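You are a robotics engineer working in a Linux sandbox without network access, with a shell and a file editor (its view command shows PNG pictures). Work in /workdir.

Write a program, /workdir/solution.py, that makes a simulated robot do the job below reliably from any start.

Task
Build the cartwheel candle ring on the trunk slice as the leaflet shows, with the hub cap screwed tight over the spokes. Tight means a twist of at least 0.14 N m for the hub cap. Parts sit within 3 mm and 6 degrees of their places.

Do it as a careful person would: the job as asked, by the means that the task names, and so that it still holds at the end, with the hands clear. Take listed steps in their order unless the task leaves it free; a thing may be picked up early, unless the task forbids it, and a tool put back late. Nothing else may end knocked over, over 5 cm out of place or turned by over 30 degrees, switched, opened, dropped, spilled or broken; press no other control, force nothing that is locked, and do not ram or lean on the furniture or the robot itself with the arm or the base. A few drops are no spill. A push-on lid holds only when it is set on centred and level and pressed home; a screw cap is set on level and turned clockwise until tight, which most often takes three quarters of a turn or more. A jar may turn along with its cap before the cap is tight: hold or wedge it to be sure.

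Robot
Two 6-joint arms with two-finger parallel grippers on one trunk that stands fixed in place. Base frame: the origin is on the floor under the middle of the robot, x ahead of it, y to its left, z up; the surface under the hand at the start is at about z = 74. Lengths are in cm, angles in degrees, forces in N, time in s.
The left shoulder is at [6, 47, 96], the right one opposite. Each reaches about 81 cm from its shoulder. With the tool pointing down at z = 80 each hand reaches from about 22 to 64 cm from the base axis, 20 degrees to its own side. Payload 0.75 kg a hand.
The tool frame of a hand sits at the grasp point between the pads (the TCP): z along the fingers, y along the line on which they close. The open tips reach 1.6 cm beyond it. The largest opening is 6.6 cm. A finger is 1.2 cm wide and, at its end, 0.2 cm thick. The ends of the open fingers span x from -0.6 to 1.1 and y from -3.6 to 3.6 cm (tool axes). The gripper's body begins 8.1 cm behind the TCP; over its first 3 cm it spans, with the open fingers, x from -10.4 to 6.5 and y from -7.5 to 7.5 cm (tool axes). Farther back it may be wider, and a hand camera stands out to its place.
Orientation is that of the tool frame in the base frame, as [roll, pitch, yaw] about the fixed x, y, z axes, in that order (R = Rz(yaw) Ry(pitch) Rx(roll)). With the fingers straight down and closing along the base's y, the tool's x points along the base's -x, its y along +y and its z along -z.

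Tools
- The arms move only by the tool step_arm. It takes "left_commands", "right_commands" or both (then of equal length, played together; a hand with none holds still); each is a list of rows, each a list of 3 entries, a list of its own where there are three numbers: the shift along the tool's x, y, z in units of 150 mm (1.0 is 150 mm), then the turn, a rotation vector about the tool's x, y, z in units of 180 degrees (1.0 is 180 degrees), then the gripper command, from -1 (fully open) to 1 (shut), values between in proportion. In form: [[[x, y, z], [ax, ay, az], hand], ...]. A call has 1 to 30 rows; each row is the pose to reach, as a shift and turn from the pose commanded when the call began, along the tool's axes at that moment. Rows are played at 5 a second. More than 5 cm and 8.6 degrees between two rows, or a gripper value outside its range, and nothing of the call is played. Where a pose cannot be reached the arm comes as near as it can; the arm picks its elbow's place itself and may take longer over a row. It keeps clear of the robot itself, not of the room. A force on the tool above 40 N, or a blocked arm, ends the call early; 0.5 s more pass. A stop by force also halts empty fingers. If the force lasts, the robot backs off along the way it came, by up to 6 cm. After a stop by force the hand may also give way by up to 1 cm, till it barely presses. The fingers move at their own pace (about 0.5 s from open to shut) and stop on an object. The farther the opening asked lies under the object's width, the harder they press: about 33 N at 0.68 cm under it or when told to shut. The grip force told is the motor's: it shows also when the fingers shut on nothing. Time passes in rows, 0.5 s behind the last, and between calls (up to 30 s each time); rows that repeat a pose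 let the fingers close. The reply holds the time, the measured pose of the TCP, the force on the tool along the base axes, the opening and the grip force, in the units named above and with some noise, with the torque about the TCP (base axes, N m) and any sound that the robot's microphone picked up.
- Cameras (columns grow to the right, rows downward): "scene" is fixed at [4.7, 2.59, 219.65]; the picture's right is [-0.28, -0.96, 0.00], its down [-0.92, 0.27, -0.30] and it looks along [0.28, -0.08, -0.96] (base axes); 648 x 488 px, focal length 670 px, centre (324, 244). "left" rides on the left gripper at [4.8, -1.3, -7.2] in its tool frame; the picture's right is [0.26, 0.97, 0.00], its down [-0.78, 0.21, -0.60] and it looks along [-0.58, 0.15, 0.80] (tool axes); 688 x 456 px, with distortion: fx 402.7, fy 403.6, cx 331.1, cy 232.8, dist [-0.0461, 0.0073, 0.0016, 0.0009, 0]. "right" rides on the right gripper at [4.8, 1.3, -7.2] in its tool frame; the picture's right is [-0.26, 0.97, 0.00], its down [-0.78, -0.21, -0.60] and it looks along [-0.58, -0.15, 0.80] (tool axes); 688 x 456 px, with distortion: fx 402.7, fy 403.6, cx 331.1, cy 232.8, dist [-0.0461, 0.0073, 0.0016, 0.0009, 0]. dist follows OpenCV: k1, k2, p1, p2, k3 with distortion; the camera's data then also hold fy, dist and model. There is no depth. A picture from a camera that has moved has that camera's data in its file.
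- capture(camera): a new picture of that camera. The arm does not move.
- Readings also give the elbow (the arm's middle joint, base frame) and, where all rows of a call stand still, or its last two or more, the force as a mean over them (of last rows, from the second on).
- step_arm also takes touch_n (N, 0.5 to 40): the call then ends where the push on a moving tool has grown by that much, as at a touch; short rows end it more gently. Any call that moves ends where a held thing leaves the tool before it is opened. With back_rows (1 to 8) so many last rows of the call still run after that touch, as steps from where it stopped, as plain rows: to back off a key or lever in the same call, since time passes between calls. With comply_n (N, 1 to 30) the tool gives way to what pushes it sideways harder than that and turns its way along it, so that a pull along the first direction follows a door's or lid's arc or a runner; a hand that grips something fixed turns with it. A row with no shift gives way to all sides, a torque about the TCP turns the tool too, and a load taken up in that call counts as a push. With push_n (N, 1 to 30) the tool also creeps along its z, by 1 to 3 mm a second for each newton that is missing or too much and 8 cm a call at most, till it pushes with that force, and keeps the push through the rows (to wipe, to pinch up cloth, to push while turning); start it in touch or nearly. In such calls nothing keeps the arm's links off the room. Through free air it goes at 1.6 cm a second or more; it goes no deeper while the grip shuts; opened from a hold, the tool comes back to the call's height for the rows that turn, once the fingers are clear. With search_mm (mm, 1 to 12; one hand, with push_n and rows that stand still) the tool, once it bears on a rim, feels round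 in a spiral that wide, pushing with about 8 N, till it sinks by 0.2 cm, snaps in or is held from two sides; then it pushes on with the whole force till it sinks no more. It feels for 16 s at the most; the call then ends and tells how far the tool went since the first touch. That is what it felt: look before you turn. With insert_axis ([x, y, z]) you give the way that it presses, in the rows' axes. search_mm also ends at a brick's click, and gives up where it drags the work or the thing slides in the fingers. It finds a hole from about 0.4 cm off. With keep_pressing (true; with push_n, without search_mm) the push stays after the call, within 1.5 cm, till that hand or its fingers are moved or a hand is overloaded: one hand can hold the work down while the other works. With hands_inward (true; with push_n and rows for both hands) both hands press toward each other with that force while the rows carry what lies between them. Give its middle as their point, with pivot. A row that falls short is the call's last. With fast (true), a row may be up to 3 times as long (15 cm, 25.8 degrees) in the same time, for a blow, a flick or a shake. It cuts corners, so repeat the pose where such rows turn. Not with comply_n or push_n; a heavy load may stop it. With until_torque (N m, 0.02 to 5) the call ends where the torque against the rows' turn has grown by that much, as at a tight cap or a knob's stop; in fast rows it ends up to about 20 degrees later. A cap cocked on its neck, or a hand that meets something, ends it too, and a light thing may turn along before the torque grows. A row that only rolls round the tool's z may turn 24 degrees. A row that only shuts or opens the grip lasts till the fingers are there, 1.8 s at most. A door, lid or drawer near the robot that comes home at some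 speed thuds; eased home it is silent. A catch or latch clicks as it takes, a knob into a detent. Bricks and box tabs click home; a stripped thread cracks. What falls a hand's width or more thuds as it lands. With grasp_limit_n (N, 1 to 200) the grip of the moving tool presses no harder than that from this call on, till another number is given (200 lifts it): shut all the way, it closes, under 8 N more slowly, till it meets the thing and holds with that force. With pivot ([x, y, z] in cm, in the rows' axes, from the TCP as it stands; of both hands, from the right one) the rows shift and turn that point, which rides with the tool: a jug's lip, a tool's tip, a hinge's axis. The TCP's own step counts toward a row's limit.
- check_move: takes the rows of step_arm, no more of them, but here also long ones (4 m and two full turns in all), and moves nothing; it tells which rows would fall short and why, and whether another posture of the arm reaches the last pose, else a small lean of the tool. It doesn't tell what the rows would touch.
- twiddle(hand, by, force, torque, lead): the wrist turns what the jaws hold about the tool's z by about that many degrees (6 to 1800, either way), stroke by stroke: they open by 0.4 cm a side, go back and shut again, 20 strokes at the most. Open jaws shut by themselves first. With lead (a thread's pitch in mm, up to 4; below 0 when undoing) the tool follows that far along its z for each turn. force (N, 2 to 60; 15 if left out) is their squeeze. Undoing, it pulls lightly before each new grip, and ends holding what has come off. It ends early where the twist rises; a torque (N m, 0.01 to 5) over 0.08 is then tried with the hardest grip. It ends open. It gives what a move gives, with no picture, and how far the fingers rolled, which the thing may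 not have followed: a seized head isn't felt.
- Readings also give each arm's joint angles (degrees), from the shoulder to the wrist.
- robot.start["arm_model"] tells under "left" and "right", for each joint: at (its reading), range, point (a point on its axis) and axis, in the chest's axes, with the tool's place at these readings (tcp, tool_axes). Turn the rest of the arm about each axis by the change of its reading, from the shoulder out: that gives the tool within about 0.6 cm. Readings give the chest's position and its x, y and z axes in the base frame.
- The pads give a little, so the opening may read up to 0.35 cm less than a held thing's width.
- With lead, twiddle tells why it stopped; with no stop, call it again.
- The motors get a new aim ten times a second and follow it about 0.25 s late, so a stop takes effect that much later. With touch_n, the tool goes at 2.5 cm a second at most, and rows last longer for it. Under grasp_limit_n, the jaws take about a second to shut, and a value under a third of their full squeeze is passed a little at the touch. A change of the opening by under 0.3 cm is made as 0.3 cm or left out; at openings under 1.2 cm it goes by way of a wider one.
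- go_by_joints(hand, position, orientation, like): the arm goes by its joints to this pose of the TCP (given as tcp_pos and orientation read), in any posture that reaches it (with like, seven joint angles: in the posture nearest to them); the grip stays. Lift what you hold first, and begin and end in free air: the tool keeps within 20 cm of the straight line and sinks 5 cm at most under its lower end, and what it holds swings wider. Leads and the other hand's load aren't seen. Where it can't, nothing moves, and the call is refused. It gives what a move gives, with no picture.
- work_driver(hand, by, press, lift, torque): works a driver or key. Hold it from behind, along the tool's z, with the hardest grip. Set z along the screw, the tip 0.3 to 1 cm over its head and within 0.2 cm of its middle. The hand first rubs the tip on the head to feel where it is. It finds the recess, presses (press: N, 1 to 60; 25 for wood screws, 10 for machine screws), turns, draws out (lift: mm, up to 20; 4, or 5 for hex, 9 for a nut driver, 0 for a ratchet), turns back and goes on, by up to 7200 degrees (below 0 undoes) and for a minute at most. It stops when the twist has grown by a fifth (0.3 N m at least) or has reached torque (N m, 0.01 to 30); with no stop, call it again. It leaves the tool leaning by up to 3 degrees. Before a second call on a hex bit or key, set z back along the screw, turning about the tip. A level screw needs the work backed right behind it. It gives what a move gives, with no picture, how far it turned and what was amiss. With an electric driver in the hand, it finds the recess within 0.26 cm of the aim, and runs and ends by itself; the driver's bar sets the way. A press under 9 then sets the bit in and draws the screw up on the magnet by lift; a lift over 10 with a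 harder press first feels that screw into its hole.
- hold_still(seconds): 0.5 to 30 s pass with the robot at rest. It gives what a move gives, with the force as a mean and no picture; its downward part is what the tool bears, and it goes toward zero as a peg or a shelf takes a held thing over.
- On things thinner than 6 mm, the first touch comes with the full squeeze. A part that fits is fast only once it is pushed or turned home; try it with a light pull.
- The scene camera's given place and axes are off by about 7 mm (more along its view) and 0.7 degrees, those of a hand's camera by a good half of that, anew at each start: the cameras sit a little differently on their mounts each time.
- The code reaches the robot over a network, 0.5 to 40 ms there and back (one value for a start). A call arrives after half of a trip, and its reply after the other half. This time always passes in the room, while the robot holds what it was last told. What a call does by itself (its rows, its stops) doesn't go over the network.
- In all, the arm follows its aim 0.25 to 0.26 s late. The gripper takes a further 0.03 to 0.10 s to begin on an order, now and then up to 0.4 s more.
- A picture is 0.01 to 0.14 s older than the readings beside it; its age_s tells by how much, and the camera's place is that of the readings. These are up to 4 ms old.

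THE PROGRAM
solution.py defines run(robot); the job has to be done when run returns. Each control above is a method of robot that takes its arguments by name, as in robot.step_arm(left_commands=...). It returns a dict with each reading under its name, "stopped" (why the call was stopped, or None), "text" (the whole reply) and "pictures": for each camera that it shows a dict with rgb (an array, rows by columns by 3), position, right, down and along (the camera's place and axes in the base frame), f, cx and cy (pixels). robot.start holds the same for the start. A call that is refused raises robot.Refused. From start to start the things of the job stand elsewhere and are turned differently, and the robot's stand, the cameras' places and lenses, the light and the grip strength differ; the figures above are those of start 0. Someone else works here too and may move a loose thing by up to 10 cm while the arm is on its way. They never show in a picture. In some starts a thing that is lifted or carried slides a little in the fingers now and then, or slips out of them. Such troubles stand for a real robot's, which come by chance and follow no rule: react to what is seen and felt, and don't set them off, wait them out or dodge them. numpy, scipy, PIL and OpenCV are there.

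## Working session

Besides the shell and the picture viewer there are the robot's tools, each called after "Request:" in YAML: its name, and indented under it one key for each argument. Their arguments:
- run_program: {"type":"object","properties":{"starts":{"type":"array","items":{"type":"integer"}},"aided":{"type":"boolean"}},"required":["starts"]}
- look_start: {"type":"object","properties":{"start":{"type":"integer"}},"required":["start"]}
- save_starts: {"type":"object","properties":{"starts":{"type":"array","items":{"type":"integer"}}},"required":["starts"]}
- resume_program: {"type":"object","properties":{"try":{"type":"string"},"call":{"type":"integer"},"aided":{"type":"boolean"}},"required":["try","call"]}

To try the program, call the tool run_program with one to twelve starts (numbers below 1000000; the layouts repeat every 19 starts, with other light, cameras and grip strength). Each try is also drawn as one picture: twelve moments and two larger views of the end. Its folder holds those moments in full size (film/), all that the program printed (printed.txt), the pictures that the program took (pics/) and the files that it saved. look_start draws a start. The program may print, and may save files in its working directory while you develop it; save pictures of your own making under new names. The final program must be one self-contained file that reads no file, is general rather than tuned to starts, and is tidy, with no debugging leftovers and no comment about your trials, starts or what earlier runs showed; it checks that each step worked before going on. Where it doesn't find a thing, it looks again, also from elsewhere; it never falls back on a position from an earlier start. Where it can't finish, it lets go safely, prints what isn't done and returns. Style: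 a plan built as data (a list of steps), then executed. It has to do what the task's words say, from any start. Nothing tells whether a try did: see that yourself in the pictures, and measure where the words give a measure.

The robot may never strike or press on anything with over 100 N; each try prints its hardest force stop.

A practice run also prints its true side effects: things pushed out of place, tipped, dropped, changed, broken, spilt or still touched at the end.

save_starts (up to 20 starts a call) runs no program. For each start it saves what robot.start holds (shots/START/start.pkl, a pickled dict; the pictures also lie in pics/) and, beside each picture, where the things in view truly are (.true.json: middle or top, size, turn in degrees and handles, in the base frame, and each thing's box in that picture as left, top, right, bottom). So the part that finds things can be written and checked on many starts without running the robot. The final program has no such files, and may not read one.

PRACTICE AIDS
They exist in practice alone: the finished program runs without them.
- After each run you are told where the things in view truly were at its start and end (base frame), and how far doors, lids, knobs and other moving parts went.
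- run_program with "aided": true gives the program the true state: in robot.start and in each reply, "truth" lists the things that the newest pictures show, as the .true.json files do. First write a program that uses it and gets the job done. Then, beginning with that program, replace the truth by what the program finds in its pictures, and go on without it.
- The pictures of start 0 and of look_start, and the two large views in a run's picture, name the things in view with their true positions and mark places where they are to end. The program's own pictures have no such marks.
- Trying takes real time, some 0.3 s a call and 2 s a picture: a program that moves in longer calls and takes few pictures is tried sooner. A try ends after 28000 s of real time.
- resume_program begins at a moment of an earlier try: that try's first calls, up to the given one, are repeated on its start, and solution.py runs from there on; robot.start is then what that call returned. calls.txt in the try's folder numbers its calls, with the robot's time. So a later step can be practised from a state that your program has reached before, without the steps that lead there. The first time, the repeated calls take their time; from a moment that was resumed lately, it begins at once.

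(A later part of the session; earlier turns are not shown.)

```bash
cd /workdir && cat src/a_geometry.py src/b_shapes.py
```

```text
"""Builds the cartwheel candle ring on the trunk slice, in the order of the leaflet.

Every part is found in the pictures of the hand cameras, by its colour, and then measured by
fitting a model of its edges. Pictures of the slice also calibrate the arms, so that a held part
can be brought over its seat to a fraction of a millimetre.

Lengths are in cm and angles in degrees, but for the radians in twists. Poses are 4 x 4 matrices.
"""
import itertools
from collections import namedtuple
from contextlib import suppress

import cv2
import numpy as np
from scipy import ndimage
from scipy.spatial import ConvexHull
from scipy.spatial.transform import Rotation

inv, norm = np.linalg.inv, np.linalg.norm


class Failure(Exception):
    """A step, or one attempt at it, did not work."""


class Hopeless(Failure):
    """A step cannot work, however often it is tried."""


class NoViewpoint(Failure):
    """An arm cannot bring its camera to where it would see a place."""


# ---------------------------------------------------------------------------- geometry

def rx(angle):
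    c, s = np.cos(np.radians(angle)), np.sin(np.radians(angle))
    return np.array([[1, 0, 0], [0, c, -s], [0, s, c]])


def ry(angle):
    c, s = np.cos(np.radians(angle)), np.sin(np.radians(angle))
    return np.array([[c, 0, s], [0, 1, 0], [-s, 0, c]])


def rz(angle):
    c, s = np.cos(np.radians(angle)), np.sin(np.radians(angle))
    return np.array([[c, -s, 0], [s, c, 0], [0, 0, 1]])


def frame(axes=np.eye(3), origin=(0, 0, 0)):
    pose = np.eye(4)
    pose[:3, :3], pose[:3, 3] = axes, origin
    return pose


def shift(x=0.0, y=0.0, z=0.0):
    return frame(origin=(x, y, z))


def move(pose, points):
    return points @ pose[:3, :3].T + pose[:3, 3]


def twist(step):
    """The pose of a shift (first three numbers) and a rotation vector (last three)."""
    return frame(Rotation.from_rotvec(step[3:]).as_matrix(), step[:3])


def untwist(pose):
    return np.r_[pose[:3, 3], Rotation.from_matrix(pose[:3, :3]).as_rotvec()]


def adjoint(pose):
    """The matrix that turns a twist in a pose's frame into the same motion in the outer frame."""
    axes = pose[:3, :3]
    return np.block([[axes, np.cross(pose[:3, 3], axes.T).T], [np.zeros((3, 3)), axes]])


def spread(across, up, tilt, turn):
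    """The covariance of a twist that is so uncertain in x and y, in z, about x and y, about z."""
    return np.diag(np.r_[across, across, up, np.radians([tilt, tilt, turn])] ** 2)


def bearing(vector):
    return np.degrees(np.arctan2(vector[1], vector[0]))


def wrap(angle, period=360):
    return (angle + period / 2) % period - period / 2


def lean_of(pose):
    """The angle between a pose's z axis and the vertical."""
    return np.degrees(np.arccos(np.clip(pose[2, 2], -1, 1)))


def levelled(pose):
    return frame(rz(bearing(pose[:, 0])), pose[:3, 3])


def downward(yaw, tilt=0.0):
    """Tool axes with the camera looking along yaw; a negative tilt points the fingers that way."""
    return rz(yaw) @ np.diag([-1.0, 1.0, -1.0]) @ ry(tilt)


def yaw_of(tool):
    return bearing(tool[:, 1]) - 90


def unit(vector):
    return vector / norm(vector)


def lattice(*axes):
    return np.array(list(itertools.product(*axes)), float)


def circle(radius, count, first=0.0, last=360.0):
    angles = np.radians(first + (last - first) * (np.arange(count) + 0.5) / count)
    return radius * np.c_[np.cos(angles), np.sin(angles)]


# ---------------------------------------------------------------------------- shapes
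# An edge sample is a row of a point, a tangent, and what lies on the right of the tangent.

ANY, DARKER, BRIGHTER, BLUER, LESS_RED = range(5)
CONTRASTS = np.array([[0, 0, 0], [-1, -1, -1], [1, 1, 1], [-1, -1, 2], [-1, 1, 1]])
PIN_CIRCLE, CUP_CIRCLE, SLOT_WIDTH, SLOT_FLOOR, WHEEL_HEIGHT = 11.83, 11.9, 1.28, 1.0, 2.25


def line(start, end, count, contrast=ANY):
    start, end = np.array(start, float), np.array(end, float)
    along = (np.arange(count)[:, None] + 1) / (count + 1)
    return np.c_[start + along * (end - start), np.tile(unit(end - start), (count, 1)), np.full(count, contrast)]


def arc(radius, z, count, first=0.0, last=360.0, centre=(0, 0), contrast=ANY):
    radial = circle(1, count, first, last)
    tangent = np.c_[-radial[:, 1], radial[:, 0], np.zeros(count)] * np.sign(last - first)
    return np.c_[centre + radius * radial, np.full(count, z), tangent, np.full(count, contrast)]


def flanks(radius, bottom, top, count, eye, centre=(0, 0), contrast=ANY):
    """The two outlines of an upright cylinder as seen from the eye."""
    sight = eye[:2] - centre
    half = np.degrees(np.arccos(radius / max(norm(sight), radius)))
    left, right = [centre + radius * rz(bearing(sight) + side * half)[:2, 0] for side in (1, -1)]
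    return np.vstack([line([*left, bottom], [*left, top], count, contrast),
                      line([*right, top], [*right, bottom], count, contrast)])


def placed(pose, edges):
    return np.c_[move(pose, edges[:, :3]), edges[:, 3:6] @ pose[:3, :3].T, edges[:, 6]]


def slot_edges(mouth, end):
    """The edges of a spoke's slot, which runs along x from a round face of radius mouth."""
    y = SLOT_WIDTH / 2
    x = np.sqrt(mouth ** 2 - y ** 2)
    return np.vstack([line(start, stop, count)
                      for z, count in ((WHEEL_HEIGHT, 5), (SLOT_FLOOR, 2))
                      for start, stop in (([x, -y, z], [end, -y, z]), ([end, -y, z], [end, y, z]),
                                          ([end, y, z], [x, y, z]))])


def polar(points, centre=0.0):
    x, y, z = points[..., 0] - centre, points[..., 1], points[..., 2]
    return np.hypot(x, y), np.degrees(np.arctan2(y, x)), z


def common(*distances):
    """The signed distance, roughly, from what several solids have in common."""
    return np.maximum.reduce(np.broadcast_arrays(*distances))


def at_heights(points, *heights):
    return np.vstack([np.c_[points, np.full(len(points), z)] for z in heights])


class Shape:
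    """A rigid thing, with its origin on its underside.

    edges(eye) are its edge samples and distance(points) is negative inside it. In a picture its
    core points have its colour and its ring points show the table; turns are the yaws to try.
    Its feet are the points that have to meet their places in its seat. After a fall it leans by
    about one of its rests; between the pads it can turn by twirl at most. Doubt is how far off it
    may seem to be when it does sit in its seat.
    """
    name = colour = core = ring = None
    height = radius = 0.0
    turns, feet, rests, twirl, doubt = (0,), np.zeros((1, 3)), (0,), 5.0, 0.25

    def outline(self):
        return self.edges(np.array([30.0, 0, 30]))[::2, :3]


class Slice(Shape):
    """The trunk slice with its hub, stud and pins; its origin is the middle of its top."""
    name, colour, height, radius = 'trunk slice', 'wood', 0.0, 15.5
    thickness, hub, slot_end, stud, stud_top = 3.5, 3.385, 1.66, 0.32, 3.5
    core = at_heights(np.vstack([circle(14.2, 20), circle(12.5, 12), circle(7, 8)]), 0)
    ring = np.vstack([circle(16.8, 14), circle(19, 20)])
    pins = [PIN_CIRCLE * rz(30 + 120 * k + side)[:2, 0] for k in range(3) for side in (-12, 12)]

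    def __init__(self):
        sector = np.vstack([arc(self.hub, WHEEL_HEIGHT, 5, 14, 46), slot_edges(self.hub, self.slot_end),
                            arc(self.hub, 0, 4, 0, 60, contrast=BRIGHTER)])
        self.fixed = np.vstack([arc(15, 0, 120, contrast=DARKER), arc(self.stud, self.stud_top, 8)]
                               + [placed(frame(rz(60 * k)), sector) for k in range(6)]
                               + [arc(0.39, 0, 8, centre=pin, contrast=BRIGHTER) for pin in self.pins]
                               + [arc(0.17, 1.71, 6, centre=pin) for pin in self.pins])

    def edges(self, eye):
        return np.vstack([self.fixed, flanks(self.stud, 2.45, 3.3, 3, eye)]
                         + [flanks(0.39, 0.1, 0.9, 3, eye, pin, BRIGHTER) for pin in self.pins])

    def distance(self, points):
        r, angle, z = polar(points)
        to_slot, to_pin = np.radians(wrap(angle, 60)), np.radians(abs(wrap(angle - 30, 120)) - 12)
        slot = common(abs(r * np.sin(to_slot)) - SLOT_WIDTH / 2, self.slot_end - r * np.cos(to_slot),
                      SLOT_FLOOR - z)
        pin = np.hypot(r * np.cos(to_pin) - PIN_CIRCLE, r * np.sin(to_pin))
        return np.minimum.reduce([common(r - self.radius, z), common(r - self.hub, z - WHEEL_HEIGHT, -slot),
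                                  common(r - self.stud, z - self.stud_top),
                                  common(pin - np.interp(z, [1, 1.71], [0.39, 0.17]), z - 1.71)])


class Rim(Shape):
    """A third of the rim; its origin is under its candle cup and its x points outward."""
    name, colour, height, radius = 'rim piece', 'brown', WHEEL_HEIGHT, 12.7
    outer, inner, half, notch_end, cup, bore, cup_top = 13.465, 10.3, 59.3, 11.92, 1.485, 1.21, 4.02
    turns, feet = range(0, 360, 5), at_heights(circle(PIN_CIRCLE, 2, -96, 96) - [CUP_CIRCLE, 0], 0)
    core = at_heights(np.vstack([circle(r, 5, side * 12, side * 57) for r in (11, 12.7) for side in (1, -1)])
                      - [CUP_CIRCLE, 0], 0.3, 2)
    ring = np.vstack([circle(14.5, 12, -62, 62), circle(9.3, 10, -62, 62), circle(11.9, 2, -130, 130)]) \
        - [CUP_CIRCLE, 0]

    def __init__(self):
        top, outer, inner, half = WHEEL_HEIGHT, self.outer, self.inner, self.half
        end = np.vstack([line([inner, 0, top], [outer, 0, top], 8), line([inner, 0, 0], [outer, 0, 0], 5)]
                        + [line([r, 0, 0], [r, 0, top], 4) for r in (inner, outer)])
        edges = [arc(outer, top, 50, -half, half), arc(outer, 0, 30, -half, half),
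                 arc(inner, 0, 30, -half, half), arc(inner, top, 16, -26, 26)]
        for side in (1, -1):
            edges += [arc(inner, top, 8, side * 34, side * half), placed(frame(rz(side * half)), end),
                      placed(frame(rz(side * 30)), slot_edges(inner, self.notch_end)),
                      arc(0.42, top, 12, centre=PIN_CIRCLE * rz(side * 48)[:2, 0])]
        self.fixed = np.vstack([placed(shift(-CUP_CIRCLE), np.vstack(edges)), arc(self.cup, top, 16),
                                arc(self.cup, self.cup_top, 24), arc(self.bore, self.cup_top, 16)])

    def edges(self, eye):
        return np.vstack([self.fixed, flanks(self.cup, WHEEL_HEIGHT, self.cup_top, 4, eye)])

    def distance(self, points):
        r, angle, z = polar(points, -CUP_CIRCLE)
        to_notch, to_cup = np.radians(abs(angle) - 30), polar(points)[0]
        notch = common(abs(r * np.sin(to_notch)) - SLOT_WIDTH / 2, r * np.cos(to_notch) - self.notch_end,
                       SLOT_FLOOR - z)
        body = common(r - self.outer, self.inner - r, r * np.radians(abs(angle) - self.half),
                      z - WHEEL_HEIGHT, -z, -notch)
        return np.minimum(body, common(to_cup - self.cup, self.bore - to_cup, z - self.cup_top, -z))


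class Spoke(Shape):
    """A square bar along x. Its edges are bevelled, so that only its silhouette shows sharply."""
    name, colour, height, radius = 'spoke', 'orange', 1.2, 5.1
    size, bevel = np.array([10.1, 1.2, 1.2]), 0.12
    turns, feet, twirl, doubt = range(0, 180, 5), lattice([-4.6, 4.6], [0], [0]), 0.6, 0.45
    core = at_heights(lattice(np.linspace(-4.5, 4.5, 9), [0]), 0.2, 1)
    ring = np.vstack([lattice(np.linspace(-4.5, 4.5, 5), [-1.3, 1.3]), lattice([-5.8, 5.8], [-0.3, 0.3])])

    def __init__(self):
        self.hull = ConvexHull([signs * (self.size / 2 - self.bevel * (1 - axis)) + [0, 0, self.height / 2]
                                for signs in lattice(*[(-1, 1)] * 3) for axis in np.eye(3)])

    def edges(self, eye):
        facing, lines = self.hull.equations @ [*eye, 1] > 0, [np.zeros((0, 7))]
        for face, k in np.argwhere(facing[:, None] & ~facing[self.hull.neighbors]):
            start, end = self.hull.points[np.delete(self.hull.simplices[face], k)]
            if np.cross(start - eye, end - eye) @ ([0, 0, self.height / 2] - eye) > 0:
                start, end = end, start
            length = norm(end - start)
            lines += [line(start, end, 18, ANY if length > 5 else BLUER)] * int(length > 0.5)
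        return np.vstack(lines)

    def outline(self):
        return at_heights(lattice(np.linspace(-1, 1, 11), [-1, 1]) * self.size[:2] / 2, 0, self.height)

    def distance(self, points):
        return (abs(points - [0, 0, self.height / 2]) - self.size / 2 + self.bevel / 2).max(-1)


class Turned(Shape):
    """A stack of cylinders about z, each given as (radius, bottom, top)."""
    stack = ()

    def edges(self, eye):
        return np.vstack([edges for radius, bottom, top in self.stack
                          for edges in (arc(radius, bottom, 20), arc(radius, top, 20),
                                        flanks(radius, bottom, top, int(2 + 2 * (top - bottom)), eye))])

    def distance(self, points):
        r, _, z = polar(points)
        return np.minimum.reduce([common(r - radius, bottom - z, z - top) for radius, bottom, top in self.stack])


class Cap(Turned):
    name, colour, height, radius = 'hub cap', 'grey', 2.2, 2.8
    stack = (2.8, 0, 0.45), (1.6, 0.45, 2.2)
    core = at_heights(np.vstack([circle(2.2, 12), circle(1, 4)]), 0.3)
    ring = circle(3.6, 16)


class Candle(Turned):
    name, colour, height, radius = 'candle', 'red', 7.2, 1.1
    stack, rests = ((1.1, 0, 6.6), (0.6, 6.6, 7.2)), (0, 90)
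    core = at_heights(circle(0.5, 4), 0.3, 2.2, 4.2, 6.2)
    ring = circle(1.9, 12)

    def edges(self, eye):
        return np.vstack([arc(1.1, 0, 30), flanks(1.1, 0, 6.6, 15, eye, contrast=LESS_RED), arc(1.1, 6.6, 20),
                          arc(0.6, 7.2, 20)])


class Leaflet(Shape):
    """The folded card; its x points from its printed face to its back."""
    name, colour, height, radius = 'leaflet', 'cream', 0.0, 23.5
    depth, width, ridge = 9.65, 21.0, 26.5
    turns = range(-24, 25, 3)
    core = np.array([[9.65 * (z / 26.5 - 1), y, z] for z in (0.8, 2.2) for y in np.linspace(-20, 20, 13)])
    ring = np.vstack([lattice([-11], np.linspace(-20, 20, 9)), lattice([-9, -8], [-23, 23])])

    def edges(self, eye):
        left, right = [[[-self.depth, y, 0], [0, y, self.ridge]] for y in (self.width, -self.width)]
        return np.vstack([line(right[0], left[0], 40), line(*left, 30), line(*right, 30)])

    def distance(self, points):
        x, y, z = np.moveaxis(points, -1, 0)
        face = (abs(x) * self.ridge + (z - self.ridge) * self.depth) / np.hypot(self.ridge, self.depth)
        return common(face, abs(y) - self.width, z - self.ridge)


class Fingers(Shape):
    """The two fingers at an opening, in the tool frame."""

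    def __init__(self, opening):
        self.sides = [frame(np.diag([1, side, 1]), (0, side * opening / 2, 0)) for side in (1, -1)]

    def edges(self, eye):
        one = np.vstack([line([0.75, 0.162, 1.6], [1.422, 1.744, -1.9], 20),
                         line([-0.25, 0, 1.6], [-2.434, 0.6, -4.4], 30), line([0.7, 0, 1.6], [-0.2, 0, 1.6], 8)])
        return np.vstack([placed(side, one) for side in self.sides])

    def distance(self, points):
        return np.ones(points.shape[:-1])

    def hulls(self):
        """Convex pieces that cover the fingers in the hand's own picture."""
        blade = np.array([[0.75, 0, 1.6], [0.75, 0.16, 1.6], [-0.25, 0, 1.6], [-0.25, 0.16, 1.6],
                          [1.75, 0.5, -3.6], [1.75, 2.5, -3.6], [-3.5, 0.9, -7.4], [-3.5, 2.6, -7.4],
                          [1.75, 0.9, -7.4], [1.75, 2.6, -7.4]])
        knuckle = np.array([[1.6 + x, y, z - 4.6] for x, z in circle(1.2, 8) for y in (0.6, 2.6)])
        return [move(side, piece) for side in self.sides for piece in (blade, knuckle)]

    def balls(self):
        """Balls (x, y, z, radius) that stand for the whole gripper in tests for room."""
        finger = [[x, 0.1 + 0.27 * back, 1.5 - back, 0.1 + 0.18 * back]
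                  for back in (0, 0.4, 0.9, 1.5, 2.2, 3, 4, 5.2, 6.5, 8)
                  for x in np.linspace(-0.15 - 0.18 * back, 0.65 + 0.02 * back, 3)]
        fingers = [np.c_[move(side, np.array(finger)[:, :3]), np.array(finger)[:, 3]] for side in self.sides]
        return np.vstack(fingers + [GRIPPER_BODY])


PINCH = np.array([0.25, 0, 1.25])
GRIPPER_BODY = np.vstack([lattice(np.linspace(-9.2, 5.3, 9), np.linspace(-6.3, 6.3, 8), [-9.3], [1.8]),
                          lattice([-7.4, -2, 3.5], [-4.5, 0, 4.5], [-12], [3]),
                          lattice([5.8], [-2, 0, 2], [-8.3], [2.3]), lattice([0], [0], [-16, -20], [5])])


class Wheel(Shape):
    """The slice with the parts that sit on it, as (shape, pose on the slice)."""
    radius = Slice.radius

    def __init__(self, seated):
        self.pieces = [(SLICE, np.eye(4))] + list(seated)

    def edges(self, eye):
        return np.vstack([placed(pose, shape.edges(move(inv(pose), eye))) for shape, pose in self.pieces])

    def distance(self, points):
        return distance_from(self.pieces, points, 1.5)


def distance_from(pieces, points, far):
    """The signed distance of points from the nearest of some (shape, pose), up to far."""
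    nearest = np.full(points.shape[:-1], float(far))
    for shape, pose in pieces:
        local = move(inv(pose), points)
        near = np.hypot(local[..., 0], local[..., 1]) < shape.radius + far
        if near.any():
            nearest[near] = np.minimum(nearest[near], shape.distance(local[near]))
    return nearest


SLICE, RIM, SPOKE, CAP, CANDLE, LEAFLET = Slice(), Rim(), Spoke(), Cap(), Candle(), Leaflet()
```

```bash
cd /workdir && cat src/c_vision.py src/d_arm.py
```

```text
# ---------------------------------------------------------------------------- pictures

CELL = 0.4
BENCH = np.stack(np.meshgrid(np.arange(10, 104, CELL), np.arange(-84, 68, CELL), indexing='ij'), -1)
SIGHT_STEPS = np.cumsum(np.linspace(0.05, 0.6, 26))

Fit = namedtuple('Fit', 'pose information score support')


class View:
    """A hand camera's picture, with the arm's joint readings and its fingers masked out."""

    def __init__(self, picture, joints):
        self.joints = joints
        self.focal = np.array([picture['f'], picture.get('fy', picture['f'])])
        self.centre = np.array([picture['cx'], picture['cy']])
        self.distortion = np.array(picture.get('dist', np.zeros(5)), float)
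        self.image = cv2.GaussianBlur(np.asarray(picture['rgb'], np.float32), (0, 0), 0.8)
        self.size = np.array(self.image.shape[1::-1])
        self.slopes = [cv2.Sobel(self.image, -1, *order, scale=1 / 8) for order in ((1, 0), (0, 1))]
        self.level = cv2.GaussianBlur(self.image.mean(2), (0, 0), 4) + 0.15 * np.percentile(self.image[::4, ::4], 90)
        self.open = np.ones(self.image.shape[:2], np.uint8)
        self.colours = {}

    def project(self, points):
        x, y = np.moveaxis(points[..., :2] / np.maximum(points[..., 2:], 0.3), -1, 0)
        k1, k2, p1, p2, k3 = self.distortion
        r = np.minimum(x * x + y * y, 3)
        gain = 1 + r * (k1 + r * (k2 + r * k3))
        return self.centre + self.focal * np.stack([x * gain + 2 * p1 * x * y + p2 * (r + 2 * x * x),
                                                    y * gain + 2 * p2 * x * y + p1 * (r + 2 * y * y)], -1)

    def mask(self, hulls, margin):
        """Leaves out what convex pieces, given in the camera's frame, cover."""
        for hull in hulls:
            points = np.vstack([hull + part * (np.roll(hull, k, 0) - hull)
                                for k in range(1, len(hull)) for part in (0, 0.25, 0.5)])
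            pixels = np.clip(self.project(points[points[:, 2] > 0.8]), -3000, 3000).astype(np.int32)
            cv2.fillConvexPoly(self.open, cv2.convexHull(pixels), 0)
        self.open = cv2.erode(self.open, np.ones((2 * margin + 1, 2 * margin + 1), np.uint8))

    def rays(self, pixels):
        matrix = np.array([[self.focal[0], 0, self.centre[0]], [0, self.focal[1], self.centre[1]], [0, 0, 1]])
        flat = cv2.undistortPoints(np.array(pixels, float).reshape(-1, 1, 2), matrix, self.distortion)
        return np.c_[flat[:, 0], np.ones(len(flat))]

    def hide(self, shape, pose):
        """Leaves out what a part covers."""
        depths = np.arange(-1, 1, 0.02) * (shape.radius + shape.height) + pose[2, 3]
        rows, columns = [np.linspace(4, size - 5, size // 8) for size in self.size[::-1]]
        points = self.rays(lattice(rows, columns)[:, ::-1])[:, None] * depths[depths > 3, None]
        free = distance_from([(shape, pose)], points, 1).min(1, initial=1).reshape(len(rows), -1) > 0.2
        self.open &= cv2.resize(np.uint8(free), tuple(self.size), interpolation=cv2.INTER_NEAREST)
        self.colours = {}

    def clearest(self):
        """The line of sight through the middle of the widest part of the picture that is left."""
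        depth = ndimage.distance_transform_edt(np.pad(self.open[::4, ::4], 1))
        return self.rays(4 * np.array(np.unravel_index(depth.argmax(), depth.shape)[::-1]))[0]

    def sample(self, image, points):
        """An image's values where a 2-d array of points shows, and zero outside the picture."""
        return cv2.remap(image, self.project(points).astype(np.float32), None, cv2.INTER_LINEAR)

    # Finding by colour

    def classify(self):
        """Sorts the pixels by their colour as compared with the table's green."""
        logs = np.log(self.image + 6)
        tones = np.dstack([logs[..., 0] - logs[..., 1], logs[..., 2] - logs[..., 1], logs.mean(2)])
        samples, green = tones[::4, ::4][self.open[::4, ::4] > 0], np.array([-0.15, -0.2, 4.4])
        for window in (0.14, 0.08):
            near = samples[(norm(samples[:, :2] - green[:2], axis=1) < window) & (samples[:, 2] > 3.4)]
            green = np.median(near, 0) if len(near) > 200 else green
        red, blue, light = np.moveaxis(tones - green, 2, 0)
        classes = {'table': (abs(red) < 0.12) & (abs(blue + 0.05) < 0.15) & (light < 0.5),
                   'cream': (abs(red - 0.28) < 0.11) & (abs(blue) < 0.13) & (light > -0.5),
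                   'orange': (red > 0.36) & (blue < -0.11) & (red + blue < 0.42),
                   'brown': (red + blue > 0.4) & (abs(red - 0.7) < 0.3),
                   'red': (red > 0.95) & (blue > -0.2),
                   'grey': (red < 0.36) & (blue > 0.08) & (light < 0.3),
                   'seen': True}
        classes['wood'] = classes['cream'] | classes['orange'] | classes['brown']
        self.colours = {name: np.float32(pixels & (self.open > 0)) for name, pixels in classes.items()}

    def shows(self, colour, points):
        if not self.colours:
            self.classify()
        return self.sample(self.colours[colour], points)

    def share(self, colour, points):
        return self.shows(colour, points[None]).mean()

    def filled(self, shape, pose):
        """Whether most of what can be seen of a part's place has the part's colour."""
        core = move(pose, shape.core)
        return self.share(shape.colour, core) > 0.55 * max(self.share('seen', core), 0.4)

    def bench(self, colour, camera, z):
        """How far each cell of the bench shows a colour, at the height z."""
        return self.shows(colour, move(inv(camera), np.dstack([BENCH, np.full(BENCH.shape[:2], z)])))

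    def search(self, shape, camera, floor, least=0.65):
        """The places, as (score, pose), where a shape seems to stand on the height floor."""
        heights, layer = np.unique(shape.core[:, 2], return_inverse=True)
        colour = np.array([self.bench(shape.colour, camera, floor + z) for z in heights])
        table = np.maximum(*[self.bench('table', camera, floor + z) for z in (0, shape.height)])
        seen = self.bench('seen', camera, floor)
        best = np.zeros(seen.shape), np.zeros(seen.shape)
        for turn in shape.turns:
            core, ring = [np.rint(points[:, :2] @ rz(turn)[:2, :2].T / CELL).astype(int)
                          for points in (shape.core, shape.ring)]
            probes = [shifted(colour[layer[k]], core[k]) for k in range(0, len(core), len(core) // 5)]
            cells = np.argwhere(sum(probes) > 0.55 * len(probes))
            inside, around = [tuple(np.clip(cells[:, None] + offsets, 0, np.array(seen.shape) - 1).T)
                              for offsets in (core, ring)]
            filled = colour[(layer[:, None], *inside)].mean(0) / np.maximum(seen[inside].mean(0), 0.75)
            framed = table[around].mean(0) / np.maximum(seen[around].mean(0), 0.85)
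            score = np.minimum(filled, 1) * np.sqrt(np.minimum(framed, 1))
            better = score > best[0][tuple(cells.T)]
            best[0][tuple(cells[better].T)], best[1][tuple(cells[better].T)] = score[better], turn
        peaks = (best[0] > least) & (best[0] >= ndimage.maximum_filter(best[0], 9))
        found = []
        for cell in sorted(map(tuple, np.argwhere(peaks)), key=lambda cell: -best[0][cell]):
            if all(norm(BENCH[cell] - pose[:2, 3]) > 2 for _, pose in found):
                found.append((best[0][cell], frame(rz(best[1][cell]), [*BENCH[cell], floor])))
        return found

    # Measuring by edges

    def linearise(self, pose, edges):
        """Pixels and normals of edge samples, and how a twist of the shape moves them across."""
        points = move(pose, edges[:, :3])
        pixels = self.project(points)
        tangents = (self.project(points + 0.02 * edges[:, 3:6] @ pose[:3, :3].T) - pixels) / 0.02
        lengths = norm(tangents, axis=1) + 1e-9
        normals = np.c_[-tangents[:, 1], tangents[:, 0]] / lengths[:, None]
        shifts = np.stack([((self.project(points + 0.02 * axis) - pixels) * normals).sum(1) / 0.02
                           for axis in pose[:3, :3].T], 1)
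        usable = (lengths * points[:, 2] > 0.25 * self.focal[0]) & (points[:, 2] > 2)
        return pixels, normals, np.c_[shifts, np.cross(edges[:, :3], shifts)], usable

    def visible_edges(self, shape, pose, others=()):
        """The edge samples that neither the shape itself, the fingers nor the others hide."""
        eye = inv(pose)[:3, 3]
        edges = shape.edges(eye)
        pixels, _, _, usable = self.linearise(pose, edges)
        usable &= (pixels > 4).all(1) & (pixels < self.size - 5).all(1)
        usable[usable] = self.open[tuple(pixels[usable].astype(int).T[::-1])] > 0
        edges = edges[usable]
        sight = eye - edges[:, :3]
        sight = edges[:, None, :3] + (sight / norm(sight, axis=1)[:, None])[:, None] * SIGHT_STEPS[:, None]
        clear = (shape.distance(sight) > -0.012) & (distance_from(others, move(pose, sight), 1) > -0.012)
        return edges[clear.all(1)]

    def profile(self, pixels, normals, contrast, reach):
        """Along each normal: the picture's slope, and how much it looks like the edge (0 to 1)."""
        spots = (pixels[:, None] + normals[:, None] * np.arange(-reach, reach + 1)[:, None]).astype(np.float32)
        dx, dy, level, colour = [cv2.remap(image, spots, None, cv2.INTER_LINEAR)
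                                 for image in (*self.slopes, self.level, self.image)]
        nx, ny = normals.T[..., None, None]
        across, along = dx * nx + dy * ny, dx * ny - dy * nx
        slope = norm(across, axis=2)
        wrong = (across / (colour + 6) * CONTRASTS[contrast.astype(int), None]).sum(2) < 0
        strength = np.maximum(slope - 1.5 * norm(along, axis=2), 0) * ~wrong / np.maximum(level, 1)
        return slope, strength ** 2 / (strength ** 2 + 0.01)

    def match(self, pixels, normals, contrast, reach):
        """How far off, in pixels, the likeliest edge lies from each sample, and its weight."""
        slope, likeness = self.profile(pixels, normals, contrast, reach + 1)
        offsets, rows = np.arange(-reach, reach + 1), np.arange(len(pixels))
        likeness = likeness[:, 1:-1] * (slope[:, 1:-1] >= slope[:, :-2]) * (slope[:, 1:-1] > slope[:, 2:])
        peak = (likeness * np.exp(-0.5 * (offsets / reach) ** 2)).argmax(1)
        before, at, after = [slope[rows, peak + k] for k in range(3)]
        fraction = 0.5 * (before - after) / np.minimum(before - 2 * at + after, -1e-6)
        return offsets[peak] + np.clip(fraction, -0.5, 0.5), likeness[rows, peak]

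    def coarse_step(self, edges, pose, offset, prior, scope):
        """The twist that lays most samples on edges, found by narrowing down random trials."""
        pixels, normals, jacobian, _ = self.linearise(pose, edges)
        reach = int(np.clip(3 * np.sqrt(((jacobian @ scope) * jacobian).sum(1).max()), 4, 70))
        likeness = np.pad(self.profile(pixels, normals, edges[:, 6], reach)[1], ((0, 0), (1, 1)))
        random, step = np.random.default_rng(0), np.zeros(6)
        for _ in range(6):
            blur = max(0.2 * np.sqrt(((jacobian @ scope) * jacobian).sum(1).mean()), 0.7)
            blurred = ndimage.gaussian_filter1d(ndimage.maximum_filter1d(likeness, 2 * int(blur) + 1), blur)
            trials = step + random.standard_normal((1000, 6)) @ np.linalg.cholesky(scope).T
            columns = np.clip(np.rint(trials @ jacobian.T).astype(int) + reach + 1, 0, 2 * reach + 2)
            scores = blurred[np.arange(len(edges)), columns].sum(1)
            scores -= (((trials + offset) @ prior) * (trials + offset)).sum(1)
            best = trials[np.argsort(-scores)[:40]]
            step, scope = best[:10].mean(0), np.cov(best.T) + 0.08 * scope
        return step

    def fit(self, shape, guess, scope, others=()):
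        """Fits a shape's pose in the camera's frame, from a guess with the covariance scope."""
        pose, prior = guess, inv(scope)
        for narrowing in (1, 6, None):
            edges = self.visible_edges(shape, pose, others)
            if len(edges) < 8:
                return Fit(guess, np.zeros((6, 6)), 0.0, 0.0)
            if narrowing:
                few = edges[::1 + len(edges) // 300]
                pose = pose @ twist(self.coarse_step(few, pose, untwist(inv(guess) @ pose), prior, scope / narrowing))
        for reach in (5, 3, 2, 2):
            pixels, normals, jacobian, _ = self.linearise(pose, edges)
            gaps, likeness = self.match(pixels, normals, edges[:, 6], reach)
            offset, step = untwist(inv(guess) @ pose), np.zeros(6)
            for _ in range(6):
                weights = likeness / (1 + ((gaps - jacobian @ step) / (0.4 * reach)) ** 2) ** 2
                information = jacobian.T @ (jacobian * weights[:, None])
                step = np.linalg.solve(information + prior, jacobian.T @ (weights * gaps) - prior @ offset)
            pose = pose @ twist(step)
        return Fit(pose, information, weights.mean(), weights.sum())


def fullest_pose(shape, density, corner):
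    """The (score, pose) at which a shape lies best in a block of cells, found by breeding trials."""
    random, seeds, count = np.random.default_rng(0), np.argwhere(density > 0.7), 8000
    if len(seeds) < 20:
        return 0.0, None
    angles = random.normal(0, [8, 12, 1000], (count, 3)) + np.outer(random.choice(shape.rests, count), [0, 1, 0])
    axes = Rotation.from_euler('xyz', angles, degrees=True)
    origins = corner + CELL * random.choice(seeds, count) - axes.apply(random.choice(shape.core, count))
    smooth = ndimage.gaussian_filter(density, 0.8)
    for scatter in 0.8 * 0.7 ** np.arange(8):
        points = origins[:, None] + shape.core @ axes.as_matrix().transpose(0, 2, 1)
        scores = ndimage.map_coordinates(smooth, ((points - corner) / CELL).T, order=1).mean(0)
        best = np.repeat(np.argsort(-scores)[:50], 60)
        steps = random.normal(0, scatter, (len(best), 6)) * (np.arange(len(best)) % 60 > 0)[:, None]
        axes, origins = Rotation.from_rotvec(steps[:, 3:] / 8) * axes[best], origins[best] + steps[:, :3]
    return scores.max(), frame(axes[0].as_matrix(), origins[0])


def shifted(cells, offset):
    """A map of the bench in which each cell holds the value of the cell at an offset from it."""
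    return np.roll(cells, -offset, (0, 1))


# ---------------------------------------------------------------------------- arms

OPEN, UPPER_ARM, FOREARM, HAND_LENGTH = 6.6, np.array([6.0, 0.0, 30.0]), 30.0, 20.0
LONGEST_STRETCH, EMPTY = 60.1, 0.3


class Arm:
    """One arm: its kinematics and the joint angles that it was last told, which rows build on."""

    def __init__(self, robot, side):
        self.robot, self.side = robot, side
        self.outward = 1 if side == 'left' else -1
        self.shoulder = np.array([6.0, 47.0 * self.outward, 96.0])
        self.limits = np.delete(robot.start['arm_model'][side]['range'], 2, 0).T
        self.limits[0, 1] = -15  # Leaning back any farther swings the elbow out into the room.
        self.friction = np.array([[-0.12, -0.15, -0.05, -0.15, -0.3, -0.25], [0.1, 0.8, 0.8, 0.15, 0.3, 0.15]])
        self.read(robot.start)
        self.aim, self.opening, self.load, self.stop = self.joints, OPEN, None, None
        picture = robot.start['pictures'][side]
        axes = Rotation.from_matrix(np.array([picture[axis] for axis in ('right', 'down', 'along')]).T)
        self.mount = inv(self.forward(self.joints)) @ frame(axes.as_matrix(), picture['position'])
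        self.fingers = inv(self.mount)

    def forward(self, joints):
        waist, shoulder, elbow, forearm, wrist, roll = joints
        lower = rz(waist) @ ry(shoulder + elbow)
        axes = lower @ rz(forearm) @ ry(wrist) @ rz(roll)
        return frame(axes, self.shoulder + rz(waist) @ ry(shoulder) @ UPPER_ARM
                     + FOREARM * lower[:, 2] + HAND_LENGTH * axes[:, 2])

    def inverse(self, pose, longest=LONGEST_STRETCH):
        """The joint angles for a tool pose; where it is too far, those that reach toward it."""
        wrist = pose[:3, 3] - HAND_LENGTH * pose[:3, 2] - self.shoulder
        span, upper = np.clip(norm(wrist), 5, longest), norm(UPPER_ARM)
        crank = np.degrees(np.arctan2(UPPER_ARM[0], UPPER_ARM[2]))
        bend = np.degrees(np.arccos((span ** 2 - upper ** 2 - FOREARM ** 2) / (2 * upper * FOREARM)))
        rise = np.degrees(np.arccos((span ** 2 + upper ** 2 - FOREARM ** 2) / (2 * upper * span)))
        waist, elbow = bearing(wrist), bend + crank
        shoulder = bearing([wrist[2], norm(wrist[:2])]) - rise - crank
        hand = (rz(waist) @ ry(shoulder + elbow)).T @ pose[:3, :3]
        return np.array([waist, shoulder, elbow, bearing(hand[:2, 2]), lean_of(hand),
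                         bearing([-hand[2, 0], hand[2, 1]])])

    def slack(self, joints):
        """How many degrees the joints are from their limits and from the stretched wrist and elbow."""
        return min((joints - self.limits[0]).min(), (self.limits[1] - joints).min(),
                   (joints[2] - 26) / 2, (joints[4] - 13) / 2, (80 - abs(joints[3])) / 2)

    def read(self, reply):
        self.reply = reply
        axes = Rotation.from_euler('xyz', reply[self.side + '_orientation'], degrees=True).as_matrix()
        self.joints = self.inverse(frame(axes, reply[self.side + '_tcp_pos']), 60.59)
        self.width = reply[self.side + '_gripper_width']

    def call(self, tool, **arguments):
        try:
            self.read(tool(**arguments))
        except self.robot.Refused as refusal:
            raise Failure(f'a move of the {self.side} arm was refused: {refusal}') from refusal

    def jump(self, joints):
        """Goes to joint angles by an absolute move, after which the aim is known for sure."""
        pose, mirror = self.forward(joints), -self.outward
        angles = Rotation.from_matrix(pose[:3, :3]).as_euler('xyz', degrees=True)
        self.call(self.robot.go_by_joints, hand=self.side, position=pose[:3, 3].tolist(), orientation=angles.tolist(),
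                  like=np.insert(joints * [mirror, 1, 1, mirror, 1, mirror], 2, 0).tolist())
        self.aim = joints

    def play(self, aims, **options):
        """Plays joint aims as rows; tells whether all of them ran. After a stop the aim is set anew."""
        for first in range(0, len(aims), 30):
            start, rows = inv(self.forward(self.aim)), []
            for aim in aims[first:first + 30]:
                step = untwist(start @ self.forward(aim))
                rows.append([(step[:3] / 15).tolist(), (step[3:] / np.pi).tolist(), 1 - 2 * self.opening / OPEN])
            self.call(self.robot.step_arm, **{self.side + '_commands': rows}, **options)
            self.aim, self.stop = aim, self.reply['stopped']
            if self.stop:
                self.aim = self.joints
                with suppress(Failure):
                    self.jump(self.aim_for(self.joints, self.joints))
                return False
        return True

    def rows_between(self, start, end, pace):
        """Joint aims along a straight line, with at most pace cm and 8 degrees between them."""
        count = 1
        while True:
            aims = np.linspace(start, end, count + 1)
            poses = [self.forward(aim) for aim in aims]
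            steps = np.array([untwist(inv(a) @ b) for a, b in zip(poses, poses[1:])])
            excess = max(norm(steps[:, :3], axis=1).max() / pace, np.degrees(norm(steps[:, 3:], axis=1)).max() / 8,
                         abs(end - start)[:5].max() / count / 7)
            if excess <= 1:
                return list(aims[1:])
            count = int(count * excess) + 1

    def aim_for(self, goal, start):
        """The aim under which the joints, coming from start against friction and weight, rest at goal."""
        upper, lower, hand = np.sin(np.radians(np.cumsum(goal[[1, 2, 4]]) + [11, 0, 0]))
        moment = 1.27 * upper + 0.45 * lower + 0.53 * hand
        lag = self.friction + [[0, share * moment, 0, 0, 0.4 * hand, 0] for share in (0.35, 1)]
        rising = np.clip(0.5 + (goal - start) / 0.12, 0, 1)
        return goal - rising * lag[0] - (1 - rising) * lag[1]

    def go(self, route, pace=4.0, **options):
        """Moves through a list of joint angles and learns how the joints lag at its end."""
        start = self.joints
        last = self.aim_for(route[0], start) - (route[0] - start)
        aims = self.rows_between(self.aim, last, pace)
        for goal in route:
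            aim, travel = self.aim_for(goal, start), goal - start
            aims += self.rows_between(last, aim, pace)
            start, last = goal, aim
        if not self.play(aims + [last], **options):
            return False
        self.friction += 0.25 * np.clip(self.joints - goal, -0.4, 0.4) * [travel > 0.5, travel < -0.5]
        return True

    def roll(self, end, pace, **options):
        """Rolls the wrist alone to an angle, by about pace degrees a row; tells whether it got there."""
        angles = np.linspace(self.aim[5], end, 2 + int(abs(end - self.aim[5]) / pace))
        return self.play([np.r_[self.aim[:5], angle] for angle in angles[1:]], **options)

    def grip(self, opening, rows=3, **options):
        self.opening = min(opening, OPEN)
        return self.play([self.aim] * rows, **options)

    def snap(self, margin=6):
        view = View(self.robot.capture(camera=self.side)['pictures'][self.side], self.joints)
        if margin:
            view.mask([move(self.fingers, hull) for hull in Fingers(self.width).hulls()], margin)
        return view


class Calibration:
    """A Kalman filter over the errors of both arms and the place of the slice.

    An arm has six joint offsets and three twists: of its base, of its camera on the hand, and a
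    small drift that fades as the arm moves. The last four numbers are x, y, z and yaw of the slice.
    """
    BLOCKS = {'left': 0, 'right': 24}
    JOINTS = np.diag([0.8, 0.6, 0.8, 2.0, 2.5, 2.0]) ** 2
    BASE, MOUNT, DRIFT = spread(0.35, 0.15, 0.15, 0.1), spread(0.4, 0.4, 0.35, 0.35), spread(0.04, 0.04, 0.08, 0.08)

    def __init__(self):
        self.state = np.r_[np.zeros(48), 0, 0, 77.5, 0]
        self.covariance = np.diag(np.r_[np.tile(np.r_[tuple(np.diag(part) for part in (
            self.JOINTS, self.BASE, self.MOUNT, self.DRIFT))], 2), 0, 0, 0.5, 0])
        self.last = {}

    def errors(self, arm, state):
        joints, base, mount, drift = state[self.BLOCKS[arm.side]:][:24].reshape(4, 6)
        return joints, shift(*arm.shoulder) @ twist(base) @ shift(*-arm.shoulder), arm.mount @ twist(mount + drift)

    def camera(self, arm, joints, state=None):
        offsets, base, mount = self.errors(arm, self.state if state is None else state)
        return base @ arm.forward(joints + offsets) @ mount

    def hand(self, arm, joints):
        """Where the tool frame truly is at these joint readings."""
        return self.camera(arm, joints) @ arm.fingers

    def spindle(self, arm):
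        """The frame, in the tool's, whose z is the axis of the wrist's roll."""
        return inv(self.errors(arm, self.state)[2] @ arm.fingers)

    def solver(self, arm):
        """A function that gives the joint readings at which the tool truly has a pose."""
        offsets, base, mount = self.errors(arm, self.state)
        before, after = inv(base), inv(mount @ arm.fingers)
        return lambda pose: arm.inverse(before @ pose @ after) - offsets

    def wheel(self, state=None):
        x, y, z, yaw = (self.state if state is None else state)[48:]
        return frame(rz(yaw), (x, y, z))

    def unsettle(self, across, turn, pose=None):
        """Allows for the slice having moved, to about the pose if one is given."""
        if pose is not None:
            self.state[[48, 49, 51]] = *pose[:2, 3], bearing(pose[:, 0])
        self.covariance[[48, 49, 51], [48, 49, 51]] += across ** 2, across ** 2, turn ** 2

    def linearise(self, arm, joints, state):
        """The slice's pose in the camera's frame, and its twist for a change of the state."""
        def seen(state):
            return inv(self.camera(arm, joints, state)) @ self.wheel(state)
        pose, jacobian = seen(state), np.zeros((6, len(state)))
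        for k in np.r_[self.BLOCKS[arm.side] + np.arange(24), 48:52]:
            jacobian[:, k] = untwist(inv(pose) @ seen(state + 1e-4 * (np.arange(len(state)) == k))) / 1e-4
        return pose, jacobian

    def predict(self, arm, joints):
        """Where a picture at these joint readings should show the slice, with the covariance."""
        drift = self.BLOCKS[arm.side] + np.arange(18, 24)
        kept = np.ones(len(self.state))
        kept[drift] = np.exp(-0.03 - norm(joints - self.last.get(arm.side, joints)) / 25)
        self.last[arm.side] = joints
        self.state *= kept
        self.covariance *= np.outer(kept, kept)
        self.covariance[np.ix_(drift, drift)] += (1 - kept[drift] ** 2) * self.DRIFT
        pose, jacobian = self.linearise(arm, joints, self.state)
        return pose, jacobian @ self.covariance @ jacobian.T

    def update(self, arm, joints, fit):
        """Takes in a fit of the slice; where it is far from what was expected, the slice has moved."""
        information, state = fit.information / 4, self.state
        for round_ in range(4):
            pose, jacobian = self.linearise(arm, joints, state)
            gap = untwist(inv(pose) @ fit.pose) + jacobian @ (state - self.state)
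            weight = np.linalg.solve(information @ jacobian @ self.covariance @ jacobian.T + np.eye(6), information)
            if round_ == 0 and gap @ weight @ gap > 30:
                self.unsettle(0.2 + norm(gap[:2]), 0.5 + np.degrees(abs(gap[5])))
                continue
            gain = self.covariance @ jacobian.T @ weight
            state = self.state + gain @ gap
        self.state = state
        self.covariance -= gain @ jacobian @ self.covariance
        self.covariance = (self.covariance + self.covariance.T) / 2
```

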